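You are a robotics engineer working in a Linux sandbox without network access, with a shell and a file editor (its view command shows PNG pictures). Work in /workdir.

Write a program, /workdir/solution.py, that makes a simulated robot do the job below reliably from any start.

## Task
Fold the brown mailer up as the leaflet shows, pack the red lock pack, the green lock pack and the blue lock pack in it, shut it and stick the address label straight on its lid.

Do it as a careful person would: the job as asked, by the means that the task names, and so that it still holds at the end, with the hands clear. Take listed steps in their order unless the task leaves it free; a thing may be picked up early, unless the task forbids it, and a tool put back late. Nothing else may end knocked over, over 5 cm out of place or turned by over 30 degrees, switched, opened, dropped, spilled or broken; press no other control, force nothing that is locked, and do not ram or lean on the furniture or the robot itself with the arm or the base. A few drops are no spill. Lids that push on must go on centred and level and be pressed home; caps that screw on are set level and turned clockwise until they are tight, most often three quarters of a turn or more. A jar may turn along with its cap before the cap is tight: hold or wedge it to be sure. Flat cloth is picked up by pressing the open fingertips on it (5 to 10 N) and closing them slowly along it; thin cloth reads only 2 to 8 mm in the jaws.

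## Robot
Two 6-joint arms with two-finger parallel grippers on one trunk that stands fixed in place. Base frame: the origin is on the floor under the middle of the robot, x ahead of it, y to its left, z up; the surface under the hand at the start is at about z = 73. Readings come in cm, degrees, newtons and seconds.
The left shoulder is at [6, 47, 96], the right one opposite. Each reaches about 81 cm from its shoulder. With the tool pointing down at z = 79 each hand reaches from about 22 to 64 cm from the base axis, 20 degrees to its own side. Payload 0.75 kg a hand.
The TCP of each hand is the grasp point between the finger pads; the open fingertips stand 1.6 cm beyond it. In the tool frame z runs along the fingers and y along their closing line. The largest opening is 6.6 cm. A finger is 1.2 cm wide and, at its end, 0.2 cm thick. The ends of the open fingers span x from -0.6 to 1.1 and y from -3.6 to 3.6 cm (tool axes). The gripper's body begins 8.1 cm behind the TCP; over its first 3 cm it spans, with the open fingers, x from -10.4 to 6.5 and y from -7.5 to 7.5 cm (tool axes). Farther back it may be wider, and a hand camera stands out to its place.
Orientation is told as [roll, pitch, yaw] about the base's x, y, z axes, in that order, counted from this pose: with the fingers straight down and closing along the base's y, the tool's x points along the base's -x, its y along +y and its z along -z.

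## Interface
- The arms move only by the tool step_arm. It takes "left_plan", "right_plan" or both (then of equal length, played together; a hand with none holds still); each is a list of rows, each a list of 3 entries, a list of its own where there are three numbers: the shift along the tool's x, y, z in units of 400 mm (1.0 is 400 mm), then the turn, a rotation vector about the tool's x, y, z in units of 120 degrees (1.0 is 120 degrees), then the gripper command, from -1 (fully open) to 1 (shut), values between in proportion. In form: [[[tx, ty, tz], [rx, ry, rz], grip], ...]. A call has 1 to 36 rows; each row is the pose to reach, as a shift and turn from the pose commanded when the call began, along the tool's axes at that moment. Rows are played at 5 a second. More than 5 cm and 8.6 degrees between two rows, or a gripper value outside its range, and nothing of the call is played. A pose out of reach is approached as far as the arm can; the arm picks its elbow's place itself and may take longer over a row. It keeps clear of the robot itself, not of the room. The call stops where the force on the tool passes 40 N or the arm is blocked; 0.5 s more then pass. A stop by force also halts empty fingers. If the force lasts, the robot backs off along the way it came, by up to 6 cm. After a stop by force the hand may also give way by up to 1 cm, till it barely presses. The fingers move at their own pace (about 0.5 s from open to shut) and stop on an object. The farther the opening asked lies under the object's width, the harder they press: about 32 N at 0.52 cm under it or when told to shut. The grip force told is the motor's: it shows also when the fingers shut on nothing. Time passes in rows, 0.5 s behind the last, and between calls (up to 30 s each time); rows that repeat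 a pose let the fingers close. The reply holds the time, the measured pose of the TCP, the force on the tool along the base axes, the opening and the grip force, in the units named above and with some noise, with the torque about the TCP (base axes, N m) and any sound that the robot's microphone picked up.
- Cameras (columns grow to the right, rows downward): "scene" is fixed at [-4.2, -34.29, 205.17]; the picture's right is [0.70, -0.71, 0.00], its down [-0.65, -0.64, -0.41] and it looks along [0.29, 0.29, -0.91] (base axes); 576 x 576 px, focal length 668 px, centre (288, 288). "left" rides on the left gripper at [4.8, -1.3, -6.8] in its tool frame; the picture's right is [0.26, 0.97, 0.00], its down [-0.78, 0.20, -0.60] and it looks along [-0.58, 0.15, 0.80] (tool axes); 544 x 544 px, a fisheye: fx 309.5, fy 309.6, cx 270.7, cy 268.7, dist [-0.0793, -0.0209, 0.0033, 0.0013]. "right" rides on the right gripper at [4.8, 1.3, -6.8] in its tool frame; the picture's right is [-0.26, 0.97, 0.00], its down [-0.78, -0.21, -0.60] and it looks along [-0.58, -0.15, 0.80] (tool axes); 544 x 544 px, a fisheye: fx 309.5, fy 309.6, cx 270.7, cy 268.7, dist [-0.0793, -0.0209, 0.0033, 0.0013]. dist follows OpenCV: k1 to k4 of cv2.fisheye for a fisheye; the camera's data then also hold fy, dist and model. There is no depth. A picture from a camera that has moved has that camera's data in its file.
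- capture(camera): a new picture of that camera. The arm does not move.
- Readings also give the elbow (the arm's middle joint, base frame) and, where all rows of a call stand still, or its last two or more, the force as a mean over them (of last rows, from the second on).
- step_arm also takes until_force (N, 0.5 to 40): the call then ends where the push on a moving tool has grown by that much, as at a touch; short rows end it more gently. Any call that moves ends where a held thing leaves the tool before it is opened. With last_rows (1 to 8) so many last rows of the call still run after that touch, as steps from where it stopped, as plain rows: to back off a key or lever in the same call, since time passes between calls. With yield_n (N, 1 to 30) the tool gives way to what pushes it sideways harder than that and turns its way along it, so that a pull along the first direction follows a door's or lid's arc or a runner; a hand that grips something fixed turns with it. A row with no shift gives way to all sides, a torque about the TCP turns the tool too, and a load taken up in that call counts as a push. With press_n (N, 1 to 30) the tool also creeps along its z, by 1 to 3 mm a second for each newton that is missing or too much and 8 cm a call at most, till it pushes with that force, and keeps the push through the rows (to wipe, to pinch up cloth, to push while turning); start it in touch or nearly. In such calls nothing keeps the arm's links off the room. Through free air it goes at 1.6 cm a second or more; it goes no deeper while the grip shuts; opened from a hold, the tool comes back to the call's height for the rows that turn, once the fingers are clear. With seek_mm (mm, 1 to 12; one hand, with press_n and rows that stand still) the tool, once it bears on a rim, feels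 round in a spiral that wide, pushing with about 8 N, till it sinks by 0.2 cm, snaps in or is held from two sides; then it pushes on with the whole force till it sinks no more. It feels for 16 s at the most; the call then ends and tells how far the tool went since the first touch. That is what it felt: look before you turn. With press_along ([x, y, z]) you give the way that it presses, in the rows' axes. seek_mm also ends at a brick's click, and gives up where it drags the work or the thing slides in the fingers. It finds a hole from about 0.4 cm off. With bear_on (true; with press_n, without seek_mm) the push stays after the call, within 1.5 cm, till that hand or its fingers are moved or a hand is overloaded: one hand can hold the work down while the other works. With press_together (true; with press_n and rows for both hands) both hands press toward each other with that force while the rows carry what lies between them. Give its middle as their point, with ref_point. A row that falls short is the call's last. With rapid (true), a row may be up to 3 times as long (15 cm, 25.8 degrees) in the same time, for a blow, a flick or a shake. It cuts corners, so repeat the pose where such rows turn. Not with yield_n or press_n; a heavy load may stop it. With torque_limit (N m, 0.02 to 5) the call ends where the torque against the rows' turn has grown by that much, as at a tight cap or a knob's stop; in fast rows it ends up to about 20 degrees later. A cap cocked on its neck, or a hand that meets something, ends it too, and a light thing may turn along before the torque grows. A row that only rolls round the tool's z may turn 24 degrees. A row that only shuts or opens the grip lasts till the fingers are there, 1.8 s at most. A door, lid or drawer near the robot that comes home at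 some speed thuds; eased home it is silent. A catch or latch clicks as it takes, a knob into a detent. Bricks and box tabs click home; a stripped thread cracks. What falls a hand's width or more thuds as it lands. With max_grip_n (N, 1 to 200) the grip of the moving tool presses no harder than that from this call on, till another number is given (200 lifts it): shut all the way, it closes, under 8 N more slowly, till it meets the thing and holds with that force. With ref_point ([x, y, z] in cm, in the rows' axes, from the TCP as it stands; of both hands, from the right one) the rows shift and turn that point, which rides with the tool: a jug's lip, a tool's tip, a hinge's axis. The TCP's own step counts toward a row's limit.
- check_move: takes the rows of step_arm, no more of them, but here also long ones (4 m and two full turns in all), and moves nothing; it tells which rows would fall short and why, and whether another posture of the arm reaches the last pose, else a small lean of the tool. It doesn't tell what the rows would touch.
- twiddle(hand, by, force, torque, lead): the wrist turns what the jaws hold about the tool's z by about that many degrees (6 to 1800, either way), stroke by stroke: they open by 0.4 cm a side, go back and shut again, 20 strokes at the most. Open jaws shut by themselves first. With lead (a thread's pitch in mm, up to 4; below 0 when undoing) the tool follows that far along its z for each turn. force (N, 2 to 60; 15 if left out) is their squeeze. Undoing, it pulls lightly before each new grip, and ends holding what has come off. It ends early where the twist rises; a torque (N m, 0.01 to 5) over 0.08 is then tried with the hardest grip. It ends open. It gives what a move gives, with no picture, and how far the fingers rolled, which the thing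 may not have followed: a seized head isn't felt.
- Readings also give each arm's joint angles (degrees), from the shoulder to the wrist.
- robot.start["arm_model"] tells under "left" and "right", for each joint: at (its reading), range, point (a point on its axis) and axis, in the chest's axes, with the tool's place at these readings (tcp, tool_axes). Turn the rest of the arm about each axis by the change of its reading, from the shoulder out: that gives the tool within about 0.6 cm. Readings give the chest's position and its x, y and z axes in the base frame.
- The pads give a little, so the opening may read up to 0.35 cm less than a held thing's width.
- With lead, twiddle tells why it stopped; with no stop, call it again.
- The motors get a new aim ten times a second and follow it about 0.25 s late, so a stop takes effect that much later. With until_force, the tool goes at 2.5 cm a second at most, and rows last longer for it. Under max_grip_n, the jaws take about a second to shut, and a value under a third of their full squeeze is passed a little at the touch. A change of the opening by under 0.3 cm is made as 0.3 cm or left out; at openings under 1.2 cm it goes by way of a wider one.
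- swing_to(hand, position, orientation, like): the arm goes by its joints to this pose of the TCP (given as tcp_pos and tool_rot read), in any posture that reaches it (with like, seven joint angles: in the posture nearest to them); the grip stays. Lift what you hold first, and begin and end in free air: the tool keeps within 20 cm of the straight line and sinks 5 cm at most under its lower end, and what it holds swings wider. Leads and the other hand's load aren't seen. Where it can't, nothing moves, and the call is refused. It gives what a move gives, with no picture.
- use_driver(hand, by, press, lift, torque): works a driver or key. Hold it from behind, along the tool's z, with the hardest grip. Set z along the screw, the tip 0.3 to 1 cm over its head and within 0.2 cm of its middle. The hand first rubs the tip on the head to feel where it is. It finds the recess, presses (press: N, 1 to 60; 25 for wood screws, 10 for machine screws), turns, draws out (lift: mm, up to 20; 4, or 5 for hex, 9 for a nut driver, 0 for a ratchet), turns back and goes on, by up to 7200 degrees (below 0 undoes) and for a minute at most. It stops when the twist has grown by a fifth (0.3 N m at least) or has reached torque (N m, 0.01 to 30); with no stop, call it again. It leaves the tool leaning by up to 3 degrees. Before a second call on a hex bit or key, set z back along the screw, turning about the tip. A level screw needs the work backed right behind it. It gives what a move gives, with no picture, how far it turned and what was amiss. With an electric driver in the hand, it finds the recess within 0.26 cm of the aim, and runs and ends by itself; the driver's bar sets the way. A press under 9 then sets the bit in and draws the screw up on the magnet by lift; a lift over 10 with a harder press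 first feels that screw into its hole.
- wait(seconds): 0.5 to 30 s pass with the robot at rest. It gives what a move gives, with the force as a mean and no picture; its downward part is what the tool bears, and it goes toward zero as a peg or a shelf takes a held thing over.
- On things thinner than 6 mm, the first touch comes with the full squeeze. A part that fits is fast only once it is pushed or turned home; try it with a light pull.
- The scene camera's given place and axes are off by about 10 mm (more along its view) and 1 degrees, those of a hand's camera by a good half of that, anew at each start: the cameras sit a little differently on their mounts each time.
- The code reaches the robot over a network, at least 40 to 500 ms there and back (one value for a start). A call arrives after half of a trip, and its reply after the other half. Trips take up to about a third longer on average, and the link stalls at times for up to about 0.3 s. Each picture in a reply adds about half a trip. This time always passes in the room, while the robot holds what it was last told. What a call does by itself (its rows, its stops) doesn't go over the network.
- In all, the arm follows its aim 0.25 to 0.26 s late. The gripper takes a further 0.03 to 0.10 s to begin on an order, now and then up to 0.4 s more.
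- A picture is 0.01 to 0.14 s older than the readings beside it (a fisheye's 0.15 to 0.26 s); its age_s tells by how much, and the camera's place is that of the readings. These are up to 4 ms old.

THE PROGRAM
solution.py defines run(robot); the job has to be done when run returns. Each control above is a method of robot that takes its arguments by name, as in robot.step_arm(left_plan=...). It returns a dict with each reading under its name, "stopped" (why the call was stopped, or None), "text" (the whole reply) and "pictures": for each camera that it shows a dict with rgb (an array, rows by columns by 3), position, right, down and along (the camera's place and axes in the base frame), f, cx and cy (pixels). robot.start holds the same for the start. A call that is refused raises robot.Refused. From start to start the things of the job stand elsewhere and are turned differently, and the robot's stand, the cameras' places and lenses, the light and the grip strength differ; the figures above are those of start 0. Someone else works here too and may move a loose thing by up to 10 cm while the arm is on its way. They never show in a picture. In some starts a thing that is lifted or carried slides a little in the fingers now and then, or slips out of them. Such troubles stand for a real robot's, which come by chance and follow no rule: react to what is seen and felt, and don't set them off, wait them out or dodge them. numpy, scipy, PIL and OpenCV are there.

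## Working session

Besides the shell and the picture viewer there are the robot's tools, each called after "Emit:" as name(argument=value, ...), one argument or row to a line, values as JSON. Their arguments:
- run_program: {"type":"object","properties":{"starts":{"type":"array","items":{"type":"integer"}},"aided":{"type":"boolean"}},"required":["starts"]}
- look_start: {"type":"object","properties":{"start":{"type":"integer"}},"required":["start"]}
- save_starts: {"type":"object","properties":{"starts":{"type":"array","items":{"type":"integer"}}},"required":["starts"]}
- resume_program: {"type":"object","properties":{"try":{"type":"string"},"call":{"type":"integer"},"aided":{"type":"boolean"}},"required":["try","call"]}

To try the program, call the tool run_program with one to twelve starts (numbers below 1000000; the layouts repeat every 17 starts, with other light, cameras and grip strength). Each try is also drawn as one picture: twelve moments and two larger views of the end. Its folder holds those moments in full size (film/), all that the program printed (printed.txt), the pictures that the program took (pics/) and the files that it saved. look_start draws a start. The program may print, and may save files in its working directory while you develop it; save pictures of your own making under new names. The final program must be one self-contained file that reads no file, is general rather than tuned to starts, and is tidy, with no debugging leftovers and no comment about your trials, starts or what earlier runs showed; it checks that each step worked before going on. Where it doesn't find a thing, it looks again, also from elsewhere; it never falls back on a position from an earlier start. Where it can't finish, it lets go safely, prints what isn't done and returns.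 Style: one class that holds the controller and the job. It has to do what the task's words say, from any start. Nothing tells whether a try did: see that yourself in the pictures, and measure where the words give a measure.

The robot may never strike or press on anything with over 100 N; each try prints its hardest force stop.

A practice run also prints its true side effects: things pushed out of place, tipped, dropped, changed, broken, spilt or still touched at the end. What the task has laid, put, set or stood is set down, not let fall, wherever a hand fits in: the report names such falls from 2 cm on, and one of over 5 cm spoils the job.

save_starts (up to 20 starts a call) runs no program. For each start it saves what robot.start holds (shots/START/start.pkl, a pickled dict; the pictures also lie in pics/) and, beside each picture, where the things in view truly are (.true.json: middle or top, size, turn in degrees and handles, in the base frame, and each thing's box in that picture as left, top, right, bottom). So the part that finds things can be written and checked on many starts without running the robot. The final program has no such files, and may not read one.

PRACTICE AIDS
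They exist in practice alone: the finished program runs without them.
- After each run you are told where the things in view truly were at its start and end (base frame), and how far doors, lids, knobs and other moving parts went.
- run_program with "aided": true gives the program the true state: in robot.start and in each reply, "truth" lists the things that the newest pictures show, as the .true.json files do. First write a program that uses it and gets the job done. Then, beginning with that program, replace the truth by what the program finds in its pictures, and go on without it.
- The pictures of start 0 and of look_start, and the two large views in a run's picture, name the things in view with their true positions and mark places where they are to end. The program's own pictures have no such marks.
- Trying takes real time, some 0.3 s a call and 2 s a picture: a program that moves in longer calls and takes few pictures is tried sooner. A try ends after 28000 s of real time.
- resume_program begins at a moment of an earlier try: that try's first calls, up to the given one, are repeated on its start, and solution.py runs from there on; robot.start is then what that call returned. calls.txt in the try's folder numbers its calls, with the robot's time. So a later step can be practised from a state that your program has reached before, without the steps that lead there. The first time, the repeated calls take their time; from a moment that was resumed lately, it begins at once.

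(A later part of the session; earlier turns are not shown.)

```bash
cd /workdir; cat src/40_packs.py src/50_fold.py
```

```text
    # ------------------------------------------------------------------ handling the packs

    def pack_grasp(self, pack, yaw, pitch, height=0.0, width=OPEN):
        return self.tip('left', [0, 0, 0.7 + height], [0, pitch, yaw], width, place=pack)

    def choose_grasp(self, pack, goals):
        """The grasp (yaw, pitch) and the first of the goals that the left hand reaches with it."""
        def cost(place, yaw, pitch):
            pose = self.pack_grasp(place, yaw, pitch)[0]
            x, y, z = carry(pose, np.concatenate(self.hand_blocks(OPEN))).T
            leaflet = np.minimum(x - 60 - 0.3 * (z - TABLE), min(27, place[1, 3]) - y).max()
            along, across, ahead = carry(inverse(lid), np.stack([x, y, z], 1)).T
            behind = np.min([along - 12, 30 - along, 14 - np.abs(across), 0.5 - ahead], 0).max()
            return self.strain('left', pose) + 0.3 * max(0, leaflet) + 0.3 * max(0, behind)

        lid = self.panel_poses(self.box, self.fold)[NAMES.index('lid')]
        grasps = [(yaw, pitch) for pitch in (0, 12, -12, 25, -25, 35, -35) for yaw in (0, 180)]
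        costs = {grasp: cost(pack, *grasp) + abs(grasp[1]) / 200 for grasp in grasps}
        options = []
        for goal in goals:
            for grasp in sorted(grasps, key=costs.get)[:6]:
                options.append((costs[grasp] + cost(goal, *grasp), grasp, goal))
                if options[-1][0] < 0.3:
                    return options[-1][1:]
        return min(options, key=lambda option: option[0])[1:]

    def draw_out(self, colour):
        """Slide a pack that the jaws cannot get at toward the middle of the arm's reach, under the shut fingertips."""
        def at(point, angles, force=(0, 0, 0)):
            return self.tip('left', point, angles, place=FLOOR, force=force)

        top = self.packs[colour][:3, 3] + (PACK[2] - TABLE) * UP
        way = np.array([np.sign(42 - top[0]), 0, 0])
        angles = min(([0, ahead, spin] for spin in (0, 90) for ahead in (-15, 15, -25, 25, -35, 35)),
                     key=lambda angles: round(self.strain('left', at(top, angles)[0]), 1))
        self.move(left=[at(top + z * UP, angles) for z in (8, 1)])
        self.move(left=[at(top, angles), at(top, angles, -8 * UP), at(top + 6.5 * way, angles, 3 * way - 8 * UP)],
                  pace=1.0, touching=True)
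        self.unhold('left', 8 * UP)
        self.find_packs([colour])

    def pick(self, colour, goals):
        """Take up a pack so that it can be set on one of the goals; gives the grasp and that goal."""
        for _ in range(6):
            grasp, goal = self.choose_grasp(self.packs[colour], goals)
            before = self.packs[colour]
            if self.strain('left', self.pack_grasp(before, *grasp)[0]) > 0.6:
                self.draw_out(colour)
                continue
            self.move(left=self.pack_grasp(before, *grasp, 8), pace=4.0, rest=2)
            sight = self.see_pack(self.picture('left'), colour)
            if sight is None:
                self.find_packs([colour])
                continue
            pack = sight[0] if sight[0][:3, 0] @ before[:3, 0] > 0 else sight[0] @ frame(turn([0, 0, 180]))
            self.packs[colour] = pack
            if np.max(np.divide(apart(pack, before), [1.9, 15])) > 1:
                continue
            self.go(left=self.pack_grasp(pack, *grasp, 2.2))
            self.move(left=self.pack_grasp(pack, *grasp), pace=1.5)
            self.grip('left', 3.5)
            held = abs(self.now['left_width'] - PACK[1]) < 0.6
            if held and self.move(left=self.pack_grasp(pack, *grasp, 3, 3.5), touching=True):
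                return grasp, goal
            self.grip('left', OPEN)
            self.rise('left', 6)
        raise Failed(f'the {colour} pack could not be picked up')

    def set_down(self, colour, grasp, goal, way=(), width=OPEN):
        """Carry the held pack by way of some places, lower it on its goal and let go; whether it was held till then."""
        def held():
            return self.now['left_width'] > PACK[1] - 0.6

        way = [self.pack_grasp(place, *grasp, 0, 3.5) for place in way] + [self.pack_grasp(goal, *grasp, 2.6, 3.5)]
        for _ in range(2):
            if self.go(left=way) or not held():
                break
            way = way[-1:]
        done = held()
        if done:
            self.move(left=self.pack_grasp(goal, *grasp, -0.1, 3.5), pace=1.0, touching=True)
            done, self.packs[colour] = held(), goal
        self.grip('left', width)
        self.rise('left', 7)
        return done

    def find_packs(self, colours=COLOURS):
        """Look over the table with the left hand till these packs have been seen."""
        missing = list(colours)
        for point, angles in (([38, 20, 20], [0, 10, 0]), ([50, 18, 18], [0, 15, 0]), ([30, 24, 16], [0, 0, 0]),
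                              ([44, 24, 20], [10, -3, 70]), ([36, 4, 24], [10, 10, 0])):
            self.move(left=self.tip('left', point, angles, OPEN, place=FLOOR), pace=4.0, rest=2)
            seen = self.see_packs([self.picture('left')], missing)
            missing = [colour for colour in missing if colour not in seen]
            if not missing:
                return
        raise Failed(f'the {missing[0]} pack was not found')

    def clearance(self, place, zones, colour):
        """The gap between a pack at this place and the zones, and that between its grasp and the other packs."""
        rim = carry(place, [[x, y, 0] for x in np.linspace(-3.6, 3.6, 5) for y in (-2.4, 0, 2.4)])
        wide = np.r_[rim, carry(place, [[x, y, 0] for x in (-1.2, 1.2) for y in (-4.0, 4.0)])]
        others = [carry(pack, corners(PACK + [0, 1.5, 0])) for name, pack in self.packs.items() if name != colour]
        return (min(outside(zone, rim).min() for zone in zones),
                min(outside(other, wide).min() for other in others))

    def parking_spots(self, colour, zones):
        """Places for a pack outside the zones, the farthest into the table's far left corner first."""
        spots = []
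        for yaw in (0, 90):
            depth = PACK[yaw // 90] / 2
            for x in np.arange(59.5 - depth, 24, -1.0):
                for y in np.arange(self.leftmost, -5, -1.0):
                    spot = on_table(x, y, yaw)
                    if min(self.clearance(spot, zones, colour)) > 0.2:
                        spots.append(spot)
        spots.sort(key=lambda spot: -spot[1, 3] - 0.5 * spot[0, 3])
        piles = [frame(None, PACK[2] * UP) @ pack for name, pack in self.packs.items()
                 if name != colour and self.clearance(pack, zones, name)[0] > -0.5 and not self.covered(name)]
        return [spot @ frame(turn([0, 0, yaw])) for spot in spots[:8] or piles for yaw in (0, 180)]

    def covered(self, colour):
        """The pack that lies on this one, if any."""
        gaps = {name: pack[:3, 3] - self.packs[colour][:3, 3] for name, pack in self.packs.items()}
        return next((name for name, gap in gaps.items() if gap[2] > 1 and np.hypot(*gap[:2]) < 5), None)

    def put_aside(self, colour, spots):
        if not spots:
            raise Failed(f'there is no room to put the {colour} pack aside')
        if not self.set_down(colour, *self.pick(colour, spots)):
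            self.find_packs([colour])

    def make_room(self, zones):
        """Carry the packs that lie in these zones to free places."""
        for _ in range(8):
            crowding = [colour for colour in COLOURS if self.clearance(self.packs[colour], zones, colour)[0] < -0.5]
            if not crowding:
                return
            colour = max(crowding, key=lambda name: self.packs[name][0, 3])
            self.put_aside(colour, self.parking_spots(colour, zones))
        raise Failed('the packs could not be put aside')

    def work_zones(self):
        """What the blank and the hands sweep while it is folded."""
        return [np.array([[x, y] for x in xs for y in (-40, self.line + reach)])
                for xs, reach in (((10, 51.5), 24.5), ((22, 50.5), 33), ((10, 58), 9))]

    def pack_in(self, colour, point):
        """Carry a pack round the open lid and set it on this point in the box."""
        def beside(x, height):
            return self.box @ frame(turn([-15, 0, 0]), [x, 22, height]) @ frame(spot[:3, :3])

        for _ in range(4):
            box = self.box
            past = np.clip((inverse(box) @ self.packs[colour])[0, 3] - 6, 0, 19)
            self.move(left=[self.tip('left', [x, 23, 11], [15, -10, 0], OPEN) for x in (0, past)], pace=4.0)
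            cover = self.covered(colour)
            if cover:
                self.put_aside(cover, self.parking_spots(cover, [carry(box, corners([37, 40, 0]))]))
            grasp, goal = self.pick(colour, [box @ frame(turn([0, 0, yaw]), point) for yaw in (0, 180)])
            spot = inverse(box) @ goal
            self.look(['right'])
            self.box = box if self.near(box, 0.8, 2.5) else self.box
            goal = self.box @ spot
            way = [beside(past, 5), beside(0, 5), beside(0, 8.5), frame(None, (8.5 - point[2]) * UP) @ goal]
            if not self.set_down(colour, grasp, goal, way, 5.6):
                self.move(left=[self.shifted('left', 4 * UP), self.pack_grasp(way[-1], *grasp, 1)])
            self.play([{'left': (self.sent['left'], OPEN)}] * 2)
            sight = self.see_pack(self.picture('left'), colour, point[2])
            say('  in', None if sight is None else ((inverse(self.box) @ sight[0])[:3, 3], heading(inverse(self.box) @ sight[0])))
            self.move(left=[self.pack_grasp(place, *grasp, 1) for place in way[:1:-1]], pace=4.0)
            if sight and (np.abs(carry(inverse(self.box) @ sight[0], corners(PACK))[:, :2] - [1, 0]) < [5.4, 6.8]).all():
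                self.packs[colour] = sight[0]
                return
            self.find_packs([colour])
        raise Failed(f'the {colour} pack could not be put in the box')

    # ------------------------------------------------------------------ folding

    def spot(self, name, point, **angles):
        """Where in the box frame a point of a panel of the flat blank is, with some creases at other angles."""
        return carry(self.panel_poses(frame(), {**self.fold, **angles})[NAMES.index(name)], point)

    def catch_edge(self, hand, place, edge, length, pitch=0, spin=0, gap=0.6):
        """Close one fingertip against a free edge while the other presses on the card; whether it grips.

        In the frame of this place the flap points toward the hand's own side.
        """
        def at(roll, height, press=0.0, push=0.0):
            point = [edge[0], edge[1] + gap - OPEN / 2, height + 0.55 * abs(sin(pitch))]
            return self.tip(hand, point, [roll, pitch, spin], OPEN, place=place, force=[0, -push, -press])

        self.go(**{hand: [at(0, 5), at(0, 1.4)]})
        self.move(**{hand: [at(0, CARD), at(0, CARD, 10)]}, pace=0.7, touching=True)
        card = self.tip_at(hand, cos(spin))[2]
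        self.move(**{hand: at(5, CARD, 10)}, touching=True)
        roll = np.clip(np.degrees((card - self.tip_at(hand, -cos(spin))[2] - 0.06) / (OPEN + 0.2)), -1, 4)
        self.move(**{hand: at(roll, CARD / 2, 16, 3)}, touching=True)
        self.play([{hand: (self.sent[hand], length - 1.8)}], max_grip_n=7)
        return self.now[hand + '_width'] > length - 1.3

    def roll_up(self, hand, place, edge, length, most, pitch=0, spin=0, gap=0.6):
        """Catch a flap's edge, roll it up as far as the arm reaches and let it go."""
        caught = self.catch_edge(hand, place, edge, length, pitch, spin, gap)
        start, width, force = self.aimed(hand), self.width[hand], self.force[hand]
        pivot = carry(place, [edge[0], SIDE[hand] * (edge[1] - length - 0.2), CARD / 2])

        def at(angle):
            rotation = turn(SIDE[hand] * angle * place[:3, 0])
            return frame(rotation, pivot - rotation @ pivot) @ start

        angle = caught * next((angle for angle in range(most, 20, -3) if self.strain(hand, at(angle)) < 0.3), 20)
        if caught:
            steps = (1, 2, 3.5, 6, *np.linspace(10, angle, angle // 4))
            self.move(**{hand: [(at(step), width, force) for step in steps]}, touching=True, rest=4)
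            caught = self.now[hand + '_width'] > width + 0.4
        say('   roll',angle,caught,self.now[hand + '_width'])
        self.move(**{hand: [(at(angle), OPEN, share * force) for share in (0.3, 0)]}, touching=True, max_grip_n=200)
        self.move(**{hand: [self.shifted(hand, 3 * UP), (frame(None, 7 * UP) @ start, OPEN, np.zeros(3))]}, touching=True)
        return angle * caught

    def fork(self, angle, point, width=OPEN):
        """The left hand's waypoint with its lower fingertip on a point of the lid, the back wall being at this angle."""
        spin = np.interp(angle + self.fold['lid'], [0, 36, 150], [0, 40, 93])
        return self.tip('left', self.spot('lid', point, back=angle), [58, 0, spin], width, finger=-1)

    def open_flap(self, hand, name, least, yaw, *catch, **grasp):
        """Roll a flap up by its edge till it stays open far enough for a finger."""
        for _ in range(7):
            if self.fold[name] > least:
                return
            peak = self.fold[name] + self.roll_up(hand, self.box @ frame(turn([0, 0, yaw])), *catch, **grasp)
            self.fold[name] = max(self.fold[name], 0.5 * (peak - 13))
            self.park(hand)
            self.look(loose={name: 8, 'back': 4})
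        raise Failed(f'the {name} flap could not be lifted off the table')

    def swing_back_wall(self, peak):
        """Push the back wall up to an angle with a finger behind the lid."""
        rest = self.fold['back']
        if rest < 15:
            x = 19.3
            self.go(left=[self.fork(0, [x, 16.5, z]) for z in (5, 0.7)])
            way = [self.fork(angle, [x, y, 0.45]) for angle, y in ((0, 14.5), (0, 9.0), (3, 8.4), (8, 7.6), (16, 7))]
        else:
            x = 18.2
            self.go(left=[self.fork(rest, [x, 17, z]) for z in (2, -2.0)])
            way = [self.fork(rest, [x, 8.5, -2.0])]
        way += [self.fork(angle, [x, 7, 0]) for angle in (*np.arange(max(30, rest + 5), peak, 8), peak)]
        self.move(left=way, pace=1.2, touching=True)

    def leave_lid(self, start, rest):
        """Let the back wall swing back to its rest and draw the fingers out sideways."""
        way = [self.fork(angle, [18.5, 7, 0]) for angle in np.arange(start, rest - 15, -8)]
        self.move(left=way + [self.fork(rest - 15, [18.5, 18, 0])], pace=2.0, touching=True)
        self.fold['back'] = rest

    def bear_down(self, hand, pose):
        """Press a wall over till the shut hand is at this pose, and give the crease time to set."""
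        force = 8
        for _ in range(7):
            self.move(**{hand: (pose, 0.0, -force * UP)}, pace=0.4, touching=True, rest=3)
            miss = self.tool(hand)[2, 3] - pose[2, 3]
            say('   bear',round(force,1),round(miss,2),self.now[hand+'_contact_force'])
            force = np.clip(force + min(4, 8 * miss) * (abs(miss) > 0.12), 4, 23)
        self.now = self.robot.wait(seconds=12)
        self.peek(hand)

    def lid_pinch(self, wall, lid, width):
        """The left hand's waypoint with its far pad flat on the back of the lid."""
        place = self.box @ frame(turn([0, 90 - wall - lid, 0]), self.spot('back', [12.2, 0, CARD / 2], back=wall))
        return self.tip('left', [CARD / 2 + 0.1, 7, 6], [54, 0, 90], width, -1, place)

    def set_back_wall(self, peak):
        """Overbend the back wall by pressing the upright lid down on it, which leaves the lid leaning back."""
        self.swing_back_wall(88)
        self.move(left=[self.lid_pinch(92, 0, width) for width in (5, 0.3)], pace=1.0, touching=True)
        self.grip('left', 0)
        self.where('left'); self.peek('left')
        way = [self.lid_pinch(wall, 98 - wall, 0.3)[0] for wall in np.linspace(98, peak, 8)]
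        self.move(left=[(pose, 0.0, np.zeros(3)) for pose in way[:-1]], pace=0.4, touching=True)
        self.bear_down('left', way[-1])
        self.move(left=[(pose, 0.0, np.zeros(3)) for pose in way[:-4:-1]], pace=1.5, touching=True)
        self.move(left=[self.lid_pinch(118, -26, 2.5), self.lid_pinch(100, -30, 5)], pace=1.5, touching=True)
        self.fold.update({'back': 0.6 * peak, 'lid': -27, 'left back ear': -30, 'right back ear': -30})
        self.move(left=[self.fork(self.fold['back'], [18.5, y, -2]) for y in (7, 18)], pace=2.0, touching=True)

    def front_hook(self, angle, reach, drop=0.0, width=2.0):
        """The right hand's waypoint with its near fingertip behind the front wall."""
        point = [3.2, 5.9 + reach * cos(angle), CARD / 2 + reach * sin(angle) - drop]
        lean = np.interp(angle, [20, 60, 150], [2, 14, 8])
        return self.tip('right', point, [lean, 17, 0], width, -1, self.box @ frame(turn([0, 0, -90])))

    def sweep_front_wall(self, peak=146):
        """Hook the front wall's edge, push it over and give the crease time to set."""
        def hook(angles):
            return [self.front_hook(angle, 5.0, width=3.0) for angle in angles]

        rest = self.fold['front']
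        if rest < 45:
            drop = min(1.3, 6.3 * sin(rest) - 0.6)
            self.go(right=[self.front_hook(rest, 7.0, down, OPEN) for down in (-4, drop + 0.7 * sin(rest))])
            self.play([{'right': (self.sent['right'], 3.0)}], max_grip_n=4)
            width = self.now['right_width']
            way = [self.front_hook(angle, 7.1 - (OPEN - width) / 2, drop - 0.6 * max(0, sin(angle) - sin(rest)), width)
                   for angle in np.arange(rest + 2, 58, 5)]
            self.move(right=[(pose, 3.0, force) for pose, _, force in way], pace=0.8, touching=True)
            self.where('right',-1); self.peek('right')
        else:
            self.go(right=[self.front_hook(rest - 20, 6.0, down, 5) for down in (-5, 0)])
        self.move(right=hook(np.linspace(72, peak - 6, 8)), pace=1.0, touching=True, max_grip_n=200)
        aim = peak
        for _ in range(5):
            self.move(right=hook([aim]), pace=1.0, touching=True)
            x, _, z = self.tip_at('right', -1)
            short = peak - np.degrees(np.arctan2(z - CARD / 2, -x - 5.9))
            say('   front',round(aim),round(short,1),self.now['right_contact_force'])
            if short < 1.5:
                break
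            aim = min(peak + 18, aim + short)
        self.now = self.robot.wait(seconds=18)
        self.peek('right')
        self.move(right=hook(np.linspace(aim, 70, 7)) + [self.front_hook(70, 5, -6, 3.0)], pace=1.5, touching=True)
        self.fold.update({'front': 0.6 * peak, 'left front ear': -15, 'right front ear': -15})

    def ear_push(self, hand, wall, angle, lift=0.0):
        """The waypoint with the shut fingertips on the outside of an ear.

        The left ears are pushed low, to spare the walls, which nothing holds up yet.
        """
        name, back, low = f'{hand} {wall} ear', wall == 'back', hand == 'left'
        ahead = np.interp(angle, [-45, 0, 15, 70, 130], [0, 12, 14, -16, -20] if back else [-6, -12, -12, -6, -4])
        leans = [44, 46, 48] if low else [46, 30, 18] if back else [18, 18, 18]
        lean, height, reach = (np.interp(angle, [15, 80, 130], values)
                               for values in (leans, [7.4, 8.6, 8.2] if low else [8, 9.6, 9.8], [13.5, 13.1, 13.0]))
        upright = np.interp(angle, [-10, 15, 80], [self.fold[wall], 97, 94]) if low else 90
        point = self.spot(name, [height if back else -height, SIDE[hand] * reach, -0.3], **{wall: upright, name: max(angle, -40)})
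        point[0] += np.sign(point[0]) * max(0, -40 - angle) / 10
        return self.tip(hand, point * [1, SIDE[hand], 1] + lift * np.array([0, sin(lean), cos(lean)]), [lean, ahead, 0])

    def sweep_ear(self, hand, wall, peak):
        """Push an ear in, past its place."""
        name = f'{hand} {wall} ear'
        start = self.fold[name] - 25
        self.move(**{hand: [self.ear_push(hand, wall, start, lift) for lift in (8, 0)]})
        self.move(**{hand: [self.ear_push(hand, wall, angle) for angle in np.linspace(start + 16, peak, 13)]},
                  pace=1.2, touching=True, rest=8)
        self.peek(OTHER[hand],hand)
        self.move(**{hand: [self.ear_push(hand, wall, angle, lift) for angle, lift in ((100, 0), (70, 0.5), (60, 8))]},
                  touching=True)
        self.fold[name] = 0.56 * peak

    def side_touch(self, hand, y, z, lean, width, finger):
        """The waypoint with a fingertip here in the cross-section of this hand's side wall."""
        return self.tip(hand, [-0.8, y, z], [lean, np.interp(lean, [0, 25], [-14, -8]), 0], width, finger)

    def straddle(self, height, width, press=0):
        """The right hand's waypoint with one finger on the base and the other outside the front wall."""
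        return self.tip('right', [-2.3, 5, height], [19, 3, -90], width, 1, force=-press * UP)

    def wall_pinch(self, height, width, place=None, press=0):
        """The left hand's waypoint astride the finished left wall."""
        return self.tip('left', [-2, 9, height], [0, -15, 0], width, place=place, force=-press * UP)

    def grasp_box(self):
        """Take hold of the finished left wall."""
        for _ in range(3):
            self.go(left=[self.wall_pinch(height, 4.5) for height in (11, 7.5)])
            if self.move(left=self.wall_pinch(1.6, 4.5), pace=1.5):
                self.move(left=self.wall_pinch(1.6, 0), touching=True, rest=3)
                if 0.5 < self.now['left_width'] < 1.3:
                    return
            self.move(left=[self.shifted('left', z * UP, 4.5) for z in (0.1, 10)], touching=True)
            self.park()
            self.look()
        raise Failed('the box could not be taken hold of')

    def shift_box(self, goal):
        """Slide the box to a place by its left wall, which stays in the hand."""
        self.move(left=[self.wall_pinch(1.6, 0, between(self.box, goal, share), 3) for share in (0, 0.5, 1)],
                  pace=1.5, touching=True, rest=1)
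        self.box = goal

    def put_box(self, goal):
        """Slide the box to a place and let go of its wall."""
        self.shift_box(goal)
        self.move(left=[self.wall_pinch(height, 3) for height in (1.6, 1.6, 1.6, 10)], touching=True)
        self.park()
        self.look(loose={'lid': 5})

    def right_side_place(self):
        """A place for the box where the right hand gets at its side, within reach and clear of the feeder."""
        def cost(place):
            poses = [place @ touch for touch in touches]
            cramped = max(self.strain('right', pose) for pose in poses) + self.strain('left', place @ hold)
            near = max(0, 2.0 - min(self.feeder_gap(pose) for pose in poses[:2]))
            return 5 * cramped + 3 * near + abs(heading(place)) / 12 + abs(place[0, 3] - 37) / 6 + abs(place[1, 3] - 6) / 8

        touches = [inverse(self.box) @ self.side_touch('right', *point)[0] for point in (
            (23.3, 1, 52, OPEN, -1), (20, 1, 52, OPEN, -1), (5.6, 6.7, -10, 0.4, 1), (8.5, 1.2, 0, 0.9, 1), (9, 8.3, 30, OPEN, -1))]
        hold = inverse(self.box) @ self.wall_pinch(1.6, 0)[0]
        return min((on_table(x, y, yaw) for x in (33, 36, 39) for y in range(2, 14, 2) for yaw in (0, 12)), key=cost)

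    def roll_side(self, hand):
        """Raise a side wall, fold its inner half over the ears and pinch it flat against them; whether it lies flat."""
        def follow(points, pace=1.0):
            done = self.move(**{hand: [self.side_touch(hand, *point) for point in points]}, pace=pace, touching=True, rest=1)
            self.where(hand,points[-1][-1],np.round(points[-1][:2],1))
            return done

        if self.fold[f'{hand} outer'] < 25:
            self.go(**{hand: [self.side_touch(hand, 23.3, z, 52, OPEN, -1) for z in (6, 0.75)]})
            arc = [(9.33 + 8.15 * cos(angle), CARD / 2 + 8.15 * sin(angle), np.interp(angle, [10, 90], [52, 30]), OPEN, -1)
                   for angle in (12, 24, 38, 52, 66, 80, 93)]
            follow([(17.6, 0.6, 52, OPEN, -1)] + arc + [(y, z, 30, OPEN, -1) for y, z in ((8.0, 7.7), (7.4, 7.2), (6.9, 6.7))])
            self.peek(hand)
            follow([(6.7, 6.7, 25, 0.4, -1)], 0.4)
            follow([(5.8, 6.7, -6, 0.4, 1)])
            follow([(5.7, 6.7, -12, 2.5, 1), (5.6, 6.7, -11, OPEN, 1)], 0.3)
        else:
            _, y, z = self.spot(f'{hand} inner', [0, SIDE[hand] * 19.5, 0]) * SIDE[hand]
            z = abs(z)
            self.go(**{hand: [self.side_touch(hand, y + off, z + off, 35, OPEN, 1) for off in (5, 1.5)]})
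            follow([(y - 0.3, z - 0.5, 35, OPEN, 1), (y / 2 + 2.6, z / 2 + 3.0, 24, OPEN, 1), (5.6, 6.3, 12, OPEN, 1)])
        follow([(5.4, 5.6, 10, OPEN, 1), (5.3, 4.8, 3, 4.6, 1)], 0.8)
        self.peek(hand)
        if hand == 'left':
            self.move(right=self.straddle(CARD, 4.3, 14), touching=True, rest=1)
        flat = (follow([(5.9, 3.6, 0, 3.7, 1), (6.9, 2.2, 0, 2.8, 1), (7.3, 1.3, 0, 2.6, 1)], 0.6)
                and self.tip_at(hand)[2] < 2.6 and follow([(8.95, 1.6, 0, 0, 0)], 0.15) and self.now[hand + '_width'] < 1.15)
        self.peek(hand)
        if flat:
            self.move(**{hand: [self.side_touch(hand, 9, z, 0, 3.5, 0) for z in (1.6, 1.6, 1.6, 10)]}, touching=True)
        else:
            self.move(**{hand: [self.side_touch(hand, y, z, lean, OPEN, 1)
                                for y, z, lean in ((5.4, 5.6, 10), (6, 7, 15), (10, 11, 30), (12, 15, 30))]}, pace=1.2, touching=True)
        return flat

    def latch(self, hand):
        """Stroke down the side wall with a light pinch till its tabs click into the base; gives the clicks."""
        def at(height, width, press=0):
            return *self.side_touch(hand, 9, height, 0, width, 0)[:2], -press * UP

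        self.move(**{hand: at(2.4, 3)}, pace=1.5)
        self.move(**{hand: at(2.4, 0)}, touching=True, rest=5, max_grip_n=7)
        clicks = self.now['text'].count('click')
        self.move(**{hand: [at(1.9, 0, 8), at(0.9, 0, 8)]}, pace=0.4, touching=True, rest=1)
        clicks += self.now['text'].count('click')
        self.move(**{hand: [at(height, 3.5) for height in (0.9, 0.9, 0.9, 10)]}, touching=True, max_grip_n=200)
        return clicks
```

```bash
cd /workdir; cat src/60_shut.py src/80_job.py; cat exp/all.py mk.sh sum.sh final.py
```

```text
    # ------------------------------------------------------------------ shutting

    def lid_touch(self, hand, lid, y, ahead, width, finger, press=0):
        """The waypoint with the jaws astride the lid, a fingertip being this far ahead of the card's middle."""
        place = self.box @ frame(turn([0, -lid, 0]), [5.9, 0, 6.3 + CARD / 2])
        return self.tip(hand, [-ahead, y, 6.5], [60, 0, 90], width, finger, place, -press * UP)

    def take_lid(self):
        """Pinch the lid beside its left wing, set it upright and press the box on the table by it."""
        def at(lid, y, width, press=0):
            return self.lid_touch('left', lid, y, 0.4 * width / 6, width, 0, press)

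        for _ in range(3):
            lid = self.fold['lid'] + self.fold['back'] - 90
            self.go(left=[at(lid, y, 6) for y in (19, 15.5)])
            self.move(left=at(lid, 6.5, 6), pace=2.0)
            self.move(left=[at(lid, 6.5, width) for width in (3, 1.5, 0.7, 0)], touching=True, rest=3)
            self.peek('right',tag='pinched')
            if self.now['left_width'] > 0.1:
                self.move(left=[at(share * lid, 6.5, 0, press) for share, press in ((1, 3), (0.5, 6), (0, 10))],
                          pace=0.4, touching=True, rest=1)
                self.fold.update(back=90, lid=0)
                self.peek('right',tag='upright'); self.where('left')
                return
            self.move(left=[at(lid, y, 6) for y in (6.5, 6.5, 19)], touching=True)
            self.park()
            self.look(loose={'lid': 30})
        raise Failed('the lid could not be taken hold of')

    def crease_tuck(self):
        """Push the tuck flap forward with the flank of the right hand's shut fingers, then down."""
        def at(x, z, push=0):
            return self.tip('right', [x, 0, z], [15, -38, 0], force=[-push, 0, 0])

        x, _, z = self.spot('tuck', [28.0, 0, -0.3], tuck=118)
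        for _ in range(3):
            self.move(right=[self.tip('right', [12, 16, 28], [15, -38, 0]), at(13, 28), at(13, 20.6)])
            self.move(right=[at(6, 20.6, 3), at(1.4, 20.6, 3), at(1.3, 18), at(x, z)], pace=1.0, touching=True, rest=5)
            self.peek('left'); self.where('right')
            self.move(right=[at(1.3, 18), at(1.2, 21), at(1.2, 25), self.tip('right', [3, 17, 24], [40, 0, 45])], touching=True)
            self.fold['tuck'] = 62
            self.park('right')
            self.look(['right'], loose={'tuck': 65, 'lid': 4})
            if self.fold['tuck'] > 45:
                return
        raise Failed('the tuck flap could not be folded')

    def wing_touch(self, hand, angle, reach=4.3):
        """The waypoint with the near fingertip on the outside of a wing and the far one behind the lid."""
        ahead = reach * sin(angle)
        width = np.interp(angle, [110, 135], [OPEN, ahead + 0.5])
        return self.lid_touch(hand, 0, 8.2 + reach * cos(angle), ahead, width, 1)

    def fold_wing(self, hand):
        """Push a wing round, pinch it on the lid and press the box on the table by it."""
        name = f'{hand} wing'
        for _ in range(3):
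            start = self.fold[name] - 35
            self.move(**{hand: [self.wing_touch(hand, start, reach) for reach in (9, 4.6)]})
            arc = [self.wing_touch(hand, angle, np.interp(angle, [60, 100], [4.6, 4.3])) for angle in np.linspace(start + 15, 110, 11)]
            self.move(**{hand: arc[:5]}, pace=0.8, touching=True)
            self.peek(hand)
            self.move(**{hand: arc[5:]}, pace=0.8, touching=True)
            self.peek(hand)
            self.move(**{hand: [self.wing_touch(hand, angle) for angle in (122, 135, 150, 165)]}, pace=0.6, touching=True, rest=2)
            if apart(self.tool(hand), self.aimed(hand))[0] < 1.2:
                self.move(**{hand: self.lid_touch(hand, 0, 4.2, 0, 0, 0)}, pace=0.4, touching=True, rest=3)
                self.peek(hand); self.where(hand)
                if 0.5 < self.now[hand + '_width'] < 1.3:
                    self.move(**{hand: self.lid_touch(hand, 0, 4.2, 0, 0, 0, 10)}, touching=True)
                    self.fold[name] = 100
                    return
            self.move(**{hand: [self.lid_touch(hand, 0, y, 0, OPEN, 0) for y in (7, 19)]}, pace=1.0, touching=True)
            self.park(hand)
            self.look([hand], loose={name: 100, 'lid': 4})
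        raise Failed(f'the {name} could not be folded')

    def leave_wing(self, hand):
        way = ((165, 4.3), (135, 4.3), (110, 4.3), (80, 4.5), (50, 7), (25, 12))
        return [self.lid_touch(hand, 0, 4.2, 0, 0, 0)] + [self.wing_touch(hand, angle, reach) for angle, reach in way]

    def lid_push(self, lid, gap=0.1, press=0.0):
        """The right hand's waypoint with its shut fingertips on the outside of the lid."""
        point = self.spot('lid', [21.4, 0, -gap], lid=lid)
        return self.tip('right', point, [18, np.interp(lid, [30, 70], [10, 0]), 0], force=-press * UP)

    def hinge_hold(self, lid, off=0.0, press=0.0):
        """The left hand's waypoint with one fingertip behind the back wall and the other on the lid."""
        low, high = np.array([6.35, 0, 5.0]), self.spot('lid', [17.3, 0, -0.2], lid=lid)
        line = low - high
        place = self.box @ frame(turn([0, np.degrees(np.arctan2(-line[2], line[0])), 0]), (low + high) / 2)
        return self.tip('left', [0, 0.9 * off, off], [42, 0, 90], min(OPEN, np.linalg.norm(line) - 0.2), place=place,
                        force=-press * UP)

    def tuck_push(self, lid, tuck, over, push=2.5, back=0.0):
        """The right hand's waypoint with its fingers' flank on the tuck flap, their tips this far over its edge."""
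        x, _, z = self.spot('tuck', [29.35 - max(0, over), 0, 0], lid=lid, tuck=tuck)
        ahead = np.interp(lid + tuck, [100, 155, 190], [6, 2, -20])
        return self.tip('right', [x - back - 0.55 + 0.2 * min(0, over), 0, z + min(0, over) + 0.55 * sin(ahead)],
                        [14, ahead, 0], force=[push, 0, 0])

    def lower_lid(self):
        """Press the lid down, first by its tuck flap, which stays outside; it springs back halfway."""
        def at(lid, gap=0.2, tuck=self.fold['tuck'] + 12):
            point = self.spot('tuck', [26.8, 0, -gap], lid=lid, tuck=tuck)
            return self.tip('right', point, [20, np.interp(lid, [0, 60], [6, -4]), 0])

        start, tuck = self.fold['lid'], self.fold['tuck']
        above = at(start, 2.5, tuck)
        self.move(right=[(frame(None, [0, -15, 3]) @ above[0], *above[1:]), above])
        self.move(right=[at(angle) for angle in np.linspace(start, 62, 8)], pace=1.2, touching=True, rest=1)
        self.peek('scene'); self.where('right')
        self.move(right=[at(40, 1.0, tuck), at(15, 2.5, tuck), self.lid_push(15, 2)], touching=True)
        self.move(right=[self.lid_push(angle) for angle in np.linspace(25, 87, 7)], pace=1.2, touching=True, rest=10)
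        self.peek('scene'); self.where('right')
        self.move(right=[self.lid_push(angle) for angle in (70, 50, 25)], touching=True)
        self.fold['lid'] = 50

    def tuck_in(self):
        """Bend the tuck flap in by its edge, slide up on its face and take it down behind the front wall."""
        tuck, lid = self.fold['tuck'], self.fold['lid']
        pose, width, force = self.tuck_push(lid, tuck, -1.5, 0, 2.0)
        self.go(left=[self.hinge_hold(lid, off) for off in (5, 1.5)], right=[(frame(None, z * UP) @ pose, width, force) for z in (9, 0)])
        self.move(left=self.hinge_hold(lid), pace=1.0, rest=1)
        self.where('left',1); self.where('left',-1)
        self.move(right=[self.tuck_push(lid, angle, -1.5, np.interp(angle, [tuck, 90], [1, 2.5])) for angle in np.linspace(tuck, 104, 7)],
                  pace=0.6, touching=True)
        self.where('right'); self.peek('scene')
        self.move(left=self.hinge_hold(lid, 0, 3), right=self.tuck_push(lid, 107, 1.5), pace=0.5, touching=True)
        self.where('right'); self.peek('scene')
        for angle in (lid + 3, 60, 68):
            self.move(left=self.hinge_hold(angle, 0, 3), right=self.tuck_push(angle, 125, 1.7), pace=0.4, touching=True)
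            self.where('right', tag=str(angle)); self.where('left',1); self.peek('scene')
        self.move(left=self.hinge_hold(73, 0, 5), right=self.shifted('right', [-2.5, 0, 1]), pace=0.5, touching=True)
        self.peek('scene')
        self.move(right=[self.shifted('right', 6 * UP), self.lid_push(68, 1.5)], touching=True)
        self.move(left=self.hinge_hold(73, 5), right=self.lid_push(80), touching=True)
        self.move(right=[self.lid_push(90, press=press) for press in (3, 12)], pace=0.6, touching=True, rest=8)
        self.where('right'); self.peek('scene')
        self.unhold('right', (0, 0, 9))
        self.fold.update(lid=91, tuck=89)

    # ------------------------------------------------------------------ the job, step by step

    def survey(self):
        self.calibrate()
        self.find_packs()
        self.find_label()
        self.leftmost = max(pack[1, 3] for pack in self.packs.values())
        self.line = min(1.0, self.leftmost - 19.5)

    def clear_table(self):
        """Put the packs where the blank and the hands won't meet them, and lay the blank square."""
        goal = on_table(27.7, self.line, 0)
        parts = ([[x, y, 0] for x in (-6, 6) for y in (-23, 23)], [[x, y, 0] for x in (-12, 21) for y in (-14.5, 14.5)],
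                 [[x, y, 0] for x in (21, 29.4) for y in (-8, 8)])
        swept = [np.concatenate([carry(between(self.box, goal, share), part) for share in (0, 0.5, 1)]) for part in parts]
        self.make_room(self.work_zones() + swept)
        self.park()
        self.look()

    def raise_lid(self):
        """Crease the back wall, so that the lid stands off the table."""
        for _ in range(4):
            self.bring(27.7, (9, 12))
            self.open_flap('left', 'left wing', 12.5, 0, (19.9, 13.6), 5.4, 44, pitch=-22)
            self.clamp('right')
            self.swing_back_wall(95)
            self.peek('left')
            self.leave_lid(95, 52)
            self.unhold('right')
            self.park()
            self.look(loose={'back': 60, 'left wing': 8, 'lid': 4})
            if self.fold['back'] > 27:
                return
        raise Failed('the lid could not be raised')

    def fold_front(self):
        for _ in range(4):
            self.bring(37.5, (1, 18.5))
            self.open_flap('right', 'front', 11, -90, (3.2, 12.2), 6.3, 40, pitch=12, gap=0.4)
            self.hold('left', (3.5, 3.6), (26, 5, -78), 15)
            self.sweep_front_wall()
            self.unhold('left', (0, 4, 10))
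            self.park()
            self.look(loose={'front': 90, 'back': 5, 'left front ear': 35, 'right front ear': 35})
            if self.fold['front'] > 78:
                return
        raise Failed('the front wall does not stay up')

    def fold_back(self):
        for peak, least in ((156, 85), (163, 83), (168, 78)):
            self.bring(37.5, (1, 18.5), 1.5)
            self.clamp('right')
            self.set_back_wall(peak)
            self.unhold('right')
            self.park()
            self.look(loose={'back': 70, 'lid': 30, 'left back ear': 35, 'right back ear': 35, 'left wing': 8, 'front': 5})
            if self.fold['back'] > least:
                return
        raise Failed('the back wall does not stay up')

    def open_sides(self):
        self.bring(37.5, (1, 18.5), 1.5)
        for hand in SIDE:
            self.open_flap(hand, f'{hand} inner', 12.5, 0, (-0.8, 22.55), 6.25, 44, pitch=-6, spin=180, gap=0.45)

    def fold_left_ears(self):
        for _ in range(3):
            walls = [wall for wall in ('front', 'back') if self.fold[f'left {wall} ear'] < 60]
            if not walls:
                return
            self.clamp('right', (-1.2, 14.0), 4.8)
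            for wall in walls:
                self.sweep_ear('left', wall, 150)
            self.unhold('right', (0, 0, 12))
            self.park()
            self.look(loose={'left front ear': 140, 'left back ear': 140, 'front': 5, 'back': 5, 'lid': 5, 'left inner': 4})
        raise Failed('the left ears do not stay in')

    def fold_left_side(self):
        for _ in range(3):
            self.go(right=[self.straddle(height, 6.2) for height in (12, 1.5)])
            self.move(right=[self.straddle(CARD, *step) for step in ((6.2, 0), (6.2, 14), (3.5, 14))],
                      pace=0.5, touching=True, rest=3)
            clicks = self.roll_side('left') and self.latch('left')
            self.move(right=self.straddle(CARD, 6.2), touching=True)
            self.unhold('right', (0, 0, 12))
            self.park()
            if self.side_holds('left', clicks, SIDE):
                return
        raise Failed('the left side could not be rolled in')

    def side_holds(self, side, clicks, hands):
        """See whether a side that was rolled in has stayed so or has sprung back."""
        def state(*angles):
            return {**self.fold, **{f'{side} {part}': angle for part, angle in
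                                    zip(('outer', 'top', 'inner', 'front ear', 'back ear'), (*angles, 87, 87))}}

        views = [self.picture(hand) for hand in hands]
        latched, sprung = {**state(90, 81, 98), 'front': 90, 'back': 89}, state(50, 35, 65)
        fits = [self.track(views, self.box, fold, {'lid': 5})[3]['good'].mean() for fold in (latched, sprung)]
        holds = fits[0] + 0.03 * min(clicks, 2) > fits[1]
        say('   side',side,'clicks',clicks,np.round(fits,2))
        self.fold = latched if holds else sprung
        loose = {'lid': 5, 'right inner': 5, 'right front ear': 5, 'right back ear': 5} if side == 'left' else {'lid': 5}
        if not holds:
            loose.update({f'{side} outer': 45, f'{side} inner': 30, 'back': 5})
        self.look(hands, loose, views=views)
        return holds

    def fold_right_ears(self):
        self.grasp_box()
        self.shift_box(self.right_side_place())
        self.look(['right'], loose={'lid': 5, 'right inner': 5, 'right front ear': 25, 'right back ear': 25})
        for _ in range(3):
            walls = [wall for wall in ('front', 'back') if self.fold[f'right {wall} ear'] < 60]
            if not walls:
                return
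            for wall in walls:
                self.sweep_ear('right', wall, 152)
            self.park('right')
            self.look(['right'], loose={'right front ear': 140, 'right back ear': 140, 'lid': 5, 'right inner': 4})
        raise Failed('the right ears do not stay in')

    def fold_right_side(self):
        for _ in range(3):
            clicks = self.roll_side('right') and self.latch('right')
            self.park('right')
            if self.side_holds('right', clicks, ['right']):
                self.put_box(on_table(31, self.line, 0))
                return
        raise Failed('the right side could not be rolled in')

    def pack(self):
        for colour, point in zip(COLOURS, ([0.7, -2.5, CARD], [0.7, 3.15, CARD], [0.7, 0.3, CARD + PACK[2]])):
            self.pack_in(colour, point)
        self.park()
        self.look(loose={'lid': 5})

    def crease_lid(self):
        """Fold the tuck flap and both wings forward, one hand holding the lid for the other."""
        if not self.near(on_table(31, self.line, 0), 2.5, 8):
            self.grasp_box()
            self.put_box(on_table(31, self.line, 0))
        self.take_lid()
        self.crease_tuck()
        self.fold_wing('right')
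        self.move(left=[self.lid_touch('left', 0, y, 0, width, 0) for y, width in ((6.5, 0), (6.5, 5), (6.5, 5), (17, 5))], touching=True)
        self.fold_wing('left')
        self.move(**{hand: self.leave_wing(hand) for hand in SIDE}, pace=1.2, touching=True)
        self.fold['lid'] = -10
        self.park()
        self.look(loose={'lid': 30, 'tuck': 20, 'left wing': 40, 'right wing': 40})
        if min(self.fold['left wing'], self.fold['right wing']) < 75:
            raise Failed('the wings of the lid do not stay folded')

    def shut(self):
        self.lower_lid()
        self.park()
        self.look(loose={'lid': 50, 'tuck': 25})
        for _ in range(3):
            self.tuck_in()
            self.park()
            self.look(loose={'lid': 55})
            if self.fold['lid'] > 75:
                break
            self.fold['tuck'] = 50
            self.look(loose={'lid': 8, 'tuck': 40})
        if self.fold['lid'] < 85:
            raise Failed('the lid does not stay shut')

    def stick_label(self):
        self.slide_shut_box(on_table(39.5, self.line, 0))
        self.park()
        self.look()
        for _ in range(3):
            self.peel_label()
            grip = self.held_label()
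            if grip is not None:
                self.lay_label(grip)
                self.press_label()
                return
            self.find_label()
        raise Failed('the label could not be peeled off')

    def steps(self):
        """The steps, under what they achieve."""
        return {'folding the mailer': [self.survey, self.clear_table, self.raise_lid, self.fold_front, self.fold_back,
                                       self.open_sides, self.fold_left_ears, self.fold_left_side, self.fold_right_ears,
                                       self.fold_right_side],
                'packing it': [self.pack], 'shutting it': [self.crease_lid, self.shut], 'labelling it': [self.stick_label]}

    def withdraw(self):
        """Set down a pack that is still held, let go and take the hands clear."""
        if self.now['left_width'] > PACK[1] - 0.6 and self.now['left_grasp_force'] > 10:
            self.move(left=self.shifted('left', (TABLE + 2.2 - self.tool('left')[2, 3]) * UP), touching=True, until_force=15)
        self.restart(SIDE)
        self.move(**{hand: [self.shifted(hand, z * UP, OPEN) for z in (0, 0, 0, 8)] for hand in SIDE}, touching=True, max_grip_n=200)
        self.park()

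    def run(self):
        """Do the steps in their order; where one cannot be done, let go and tell what is left."""
        undone = self.steps()
        try:
            for name, steps in self.steps().items():
                for step in steps:
                    step()
                del undone[name]
        except (Failed, self.robot.Refused) as error:
            print(f'Stopped, as {error}. Not done: {", ".join(undone)}.')
            self.withdraw()
        else:
            print('The mailer is folded, packed, shut and labelled.')
def script(j):
    steps=[f for v in j.steps().values() for f in v]; names=[f.__name__ for f in steps]
    try:
        for f in steps[names.index(j.stage)+1 if j.stage in names else 0:]:
            f(); j.mark(f.__name__)
            if f.__name__==STOP: break
    except Failed as e:
        say('FailedError',e); j.peek('scene','left','right'); j.withdraw()
    j.peek('scene','left','right')
STOP=None
#!/bin/bash
# mk.sh exp.py : build a practice solution from src/ and an experiment script
cd /workdir; cat src/[0-8]*.py > lib/job.py
if [ -n "$1" ]; then { cat lib/job.py; echo; echo "import sys; sys.path.insert(0,'/workdir/lib')"; echo "from dev import launch, say, short"; cat exp/common.py "$1"; echo "UNTIL=$(( $(date +%s) + ${2:-50}*60 ))"; echo "def run(robot): launch(MailerJob,globals(),robot,script)"; } > solution.py; python3 -m py_compile solution.py; fi
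#!/bin/bash
# sum.sh N : short account of all tries of run N
for d in /workdir/runs/$(printf %03d $1)_*; do echo "#### $(basename $d)"; grep -E '^==|^   !|Error|^end|side |held|stuck|  in |poor' $d/out.txt | sed 's/(the readings.*//; s/; the commanded.*//; s/the force on the tool passed its limit//; s/approached as far as the arm can: //; s/np.float64//g; s/array//g' | cut -c1-150 | awk '/^==/{printf "%s@%s ",$2,substr($3,2); last=$4" "$5; nl=1; next}{if(nl)print last; nl=0; print}'; done
"""Build the finished program from src/ without the practice lines."""
import glob,re,sys
out=[]
for line in ''.join(open(f).read() for f in sorted(glob.glob('/workdir/src/[0-8]*.py'))).split('\n'):
    if re.match(r'\s*(say\(|self\.peek\(|self\.where\(|lab\()',line): continue
    out.append(line)
text='\n'.join(out).rstrip('\n')+'\n\n\ndef run(robot):\n    MailerJob(robot).run()\n'
assert not re.search(r'\b(say|peek|where|lab)\(',text.replace('np.where(','')), re.findall(r'.*\b(?:say|peek|lab)\(.*',text)
compile(text,'solution.py','exec')
open(sys.argv[1] if len(sys.argv)>1 else '/workdir/solution.py','w').write(text)
```

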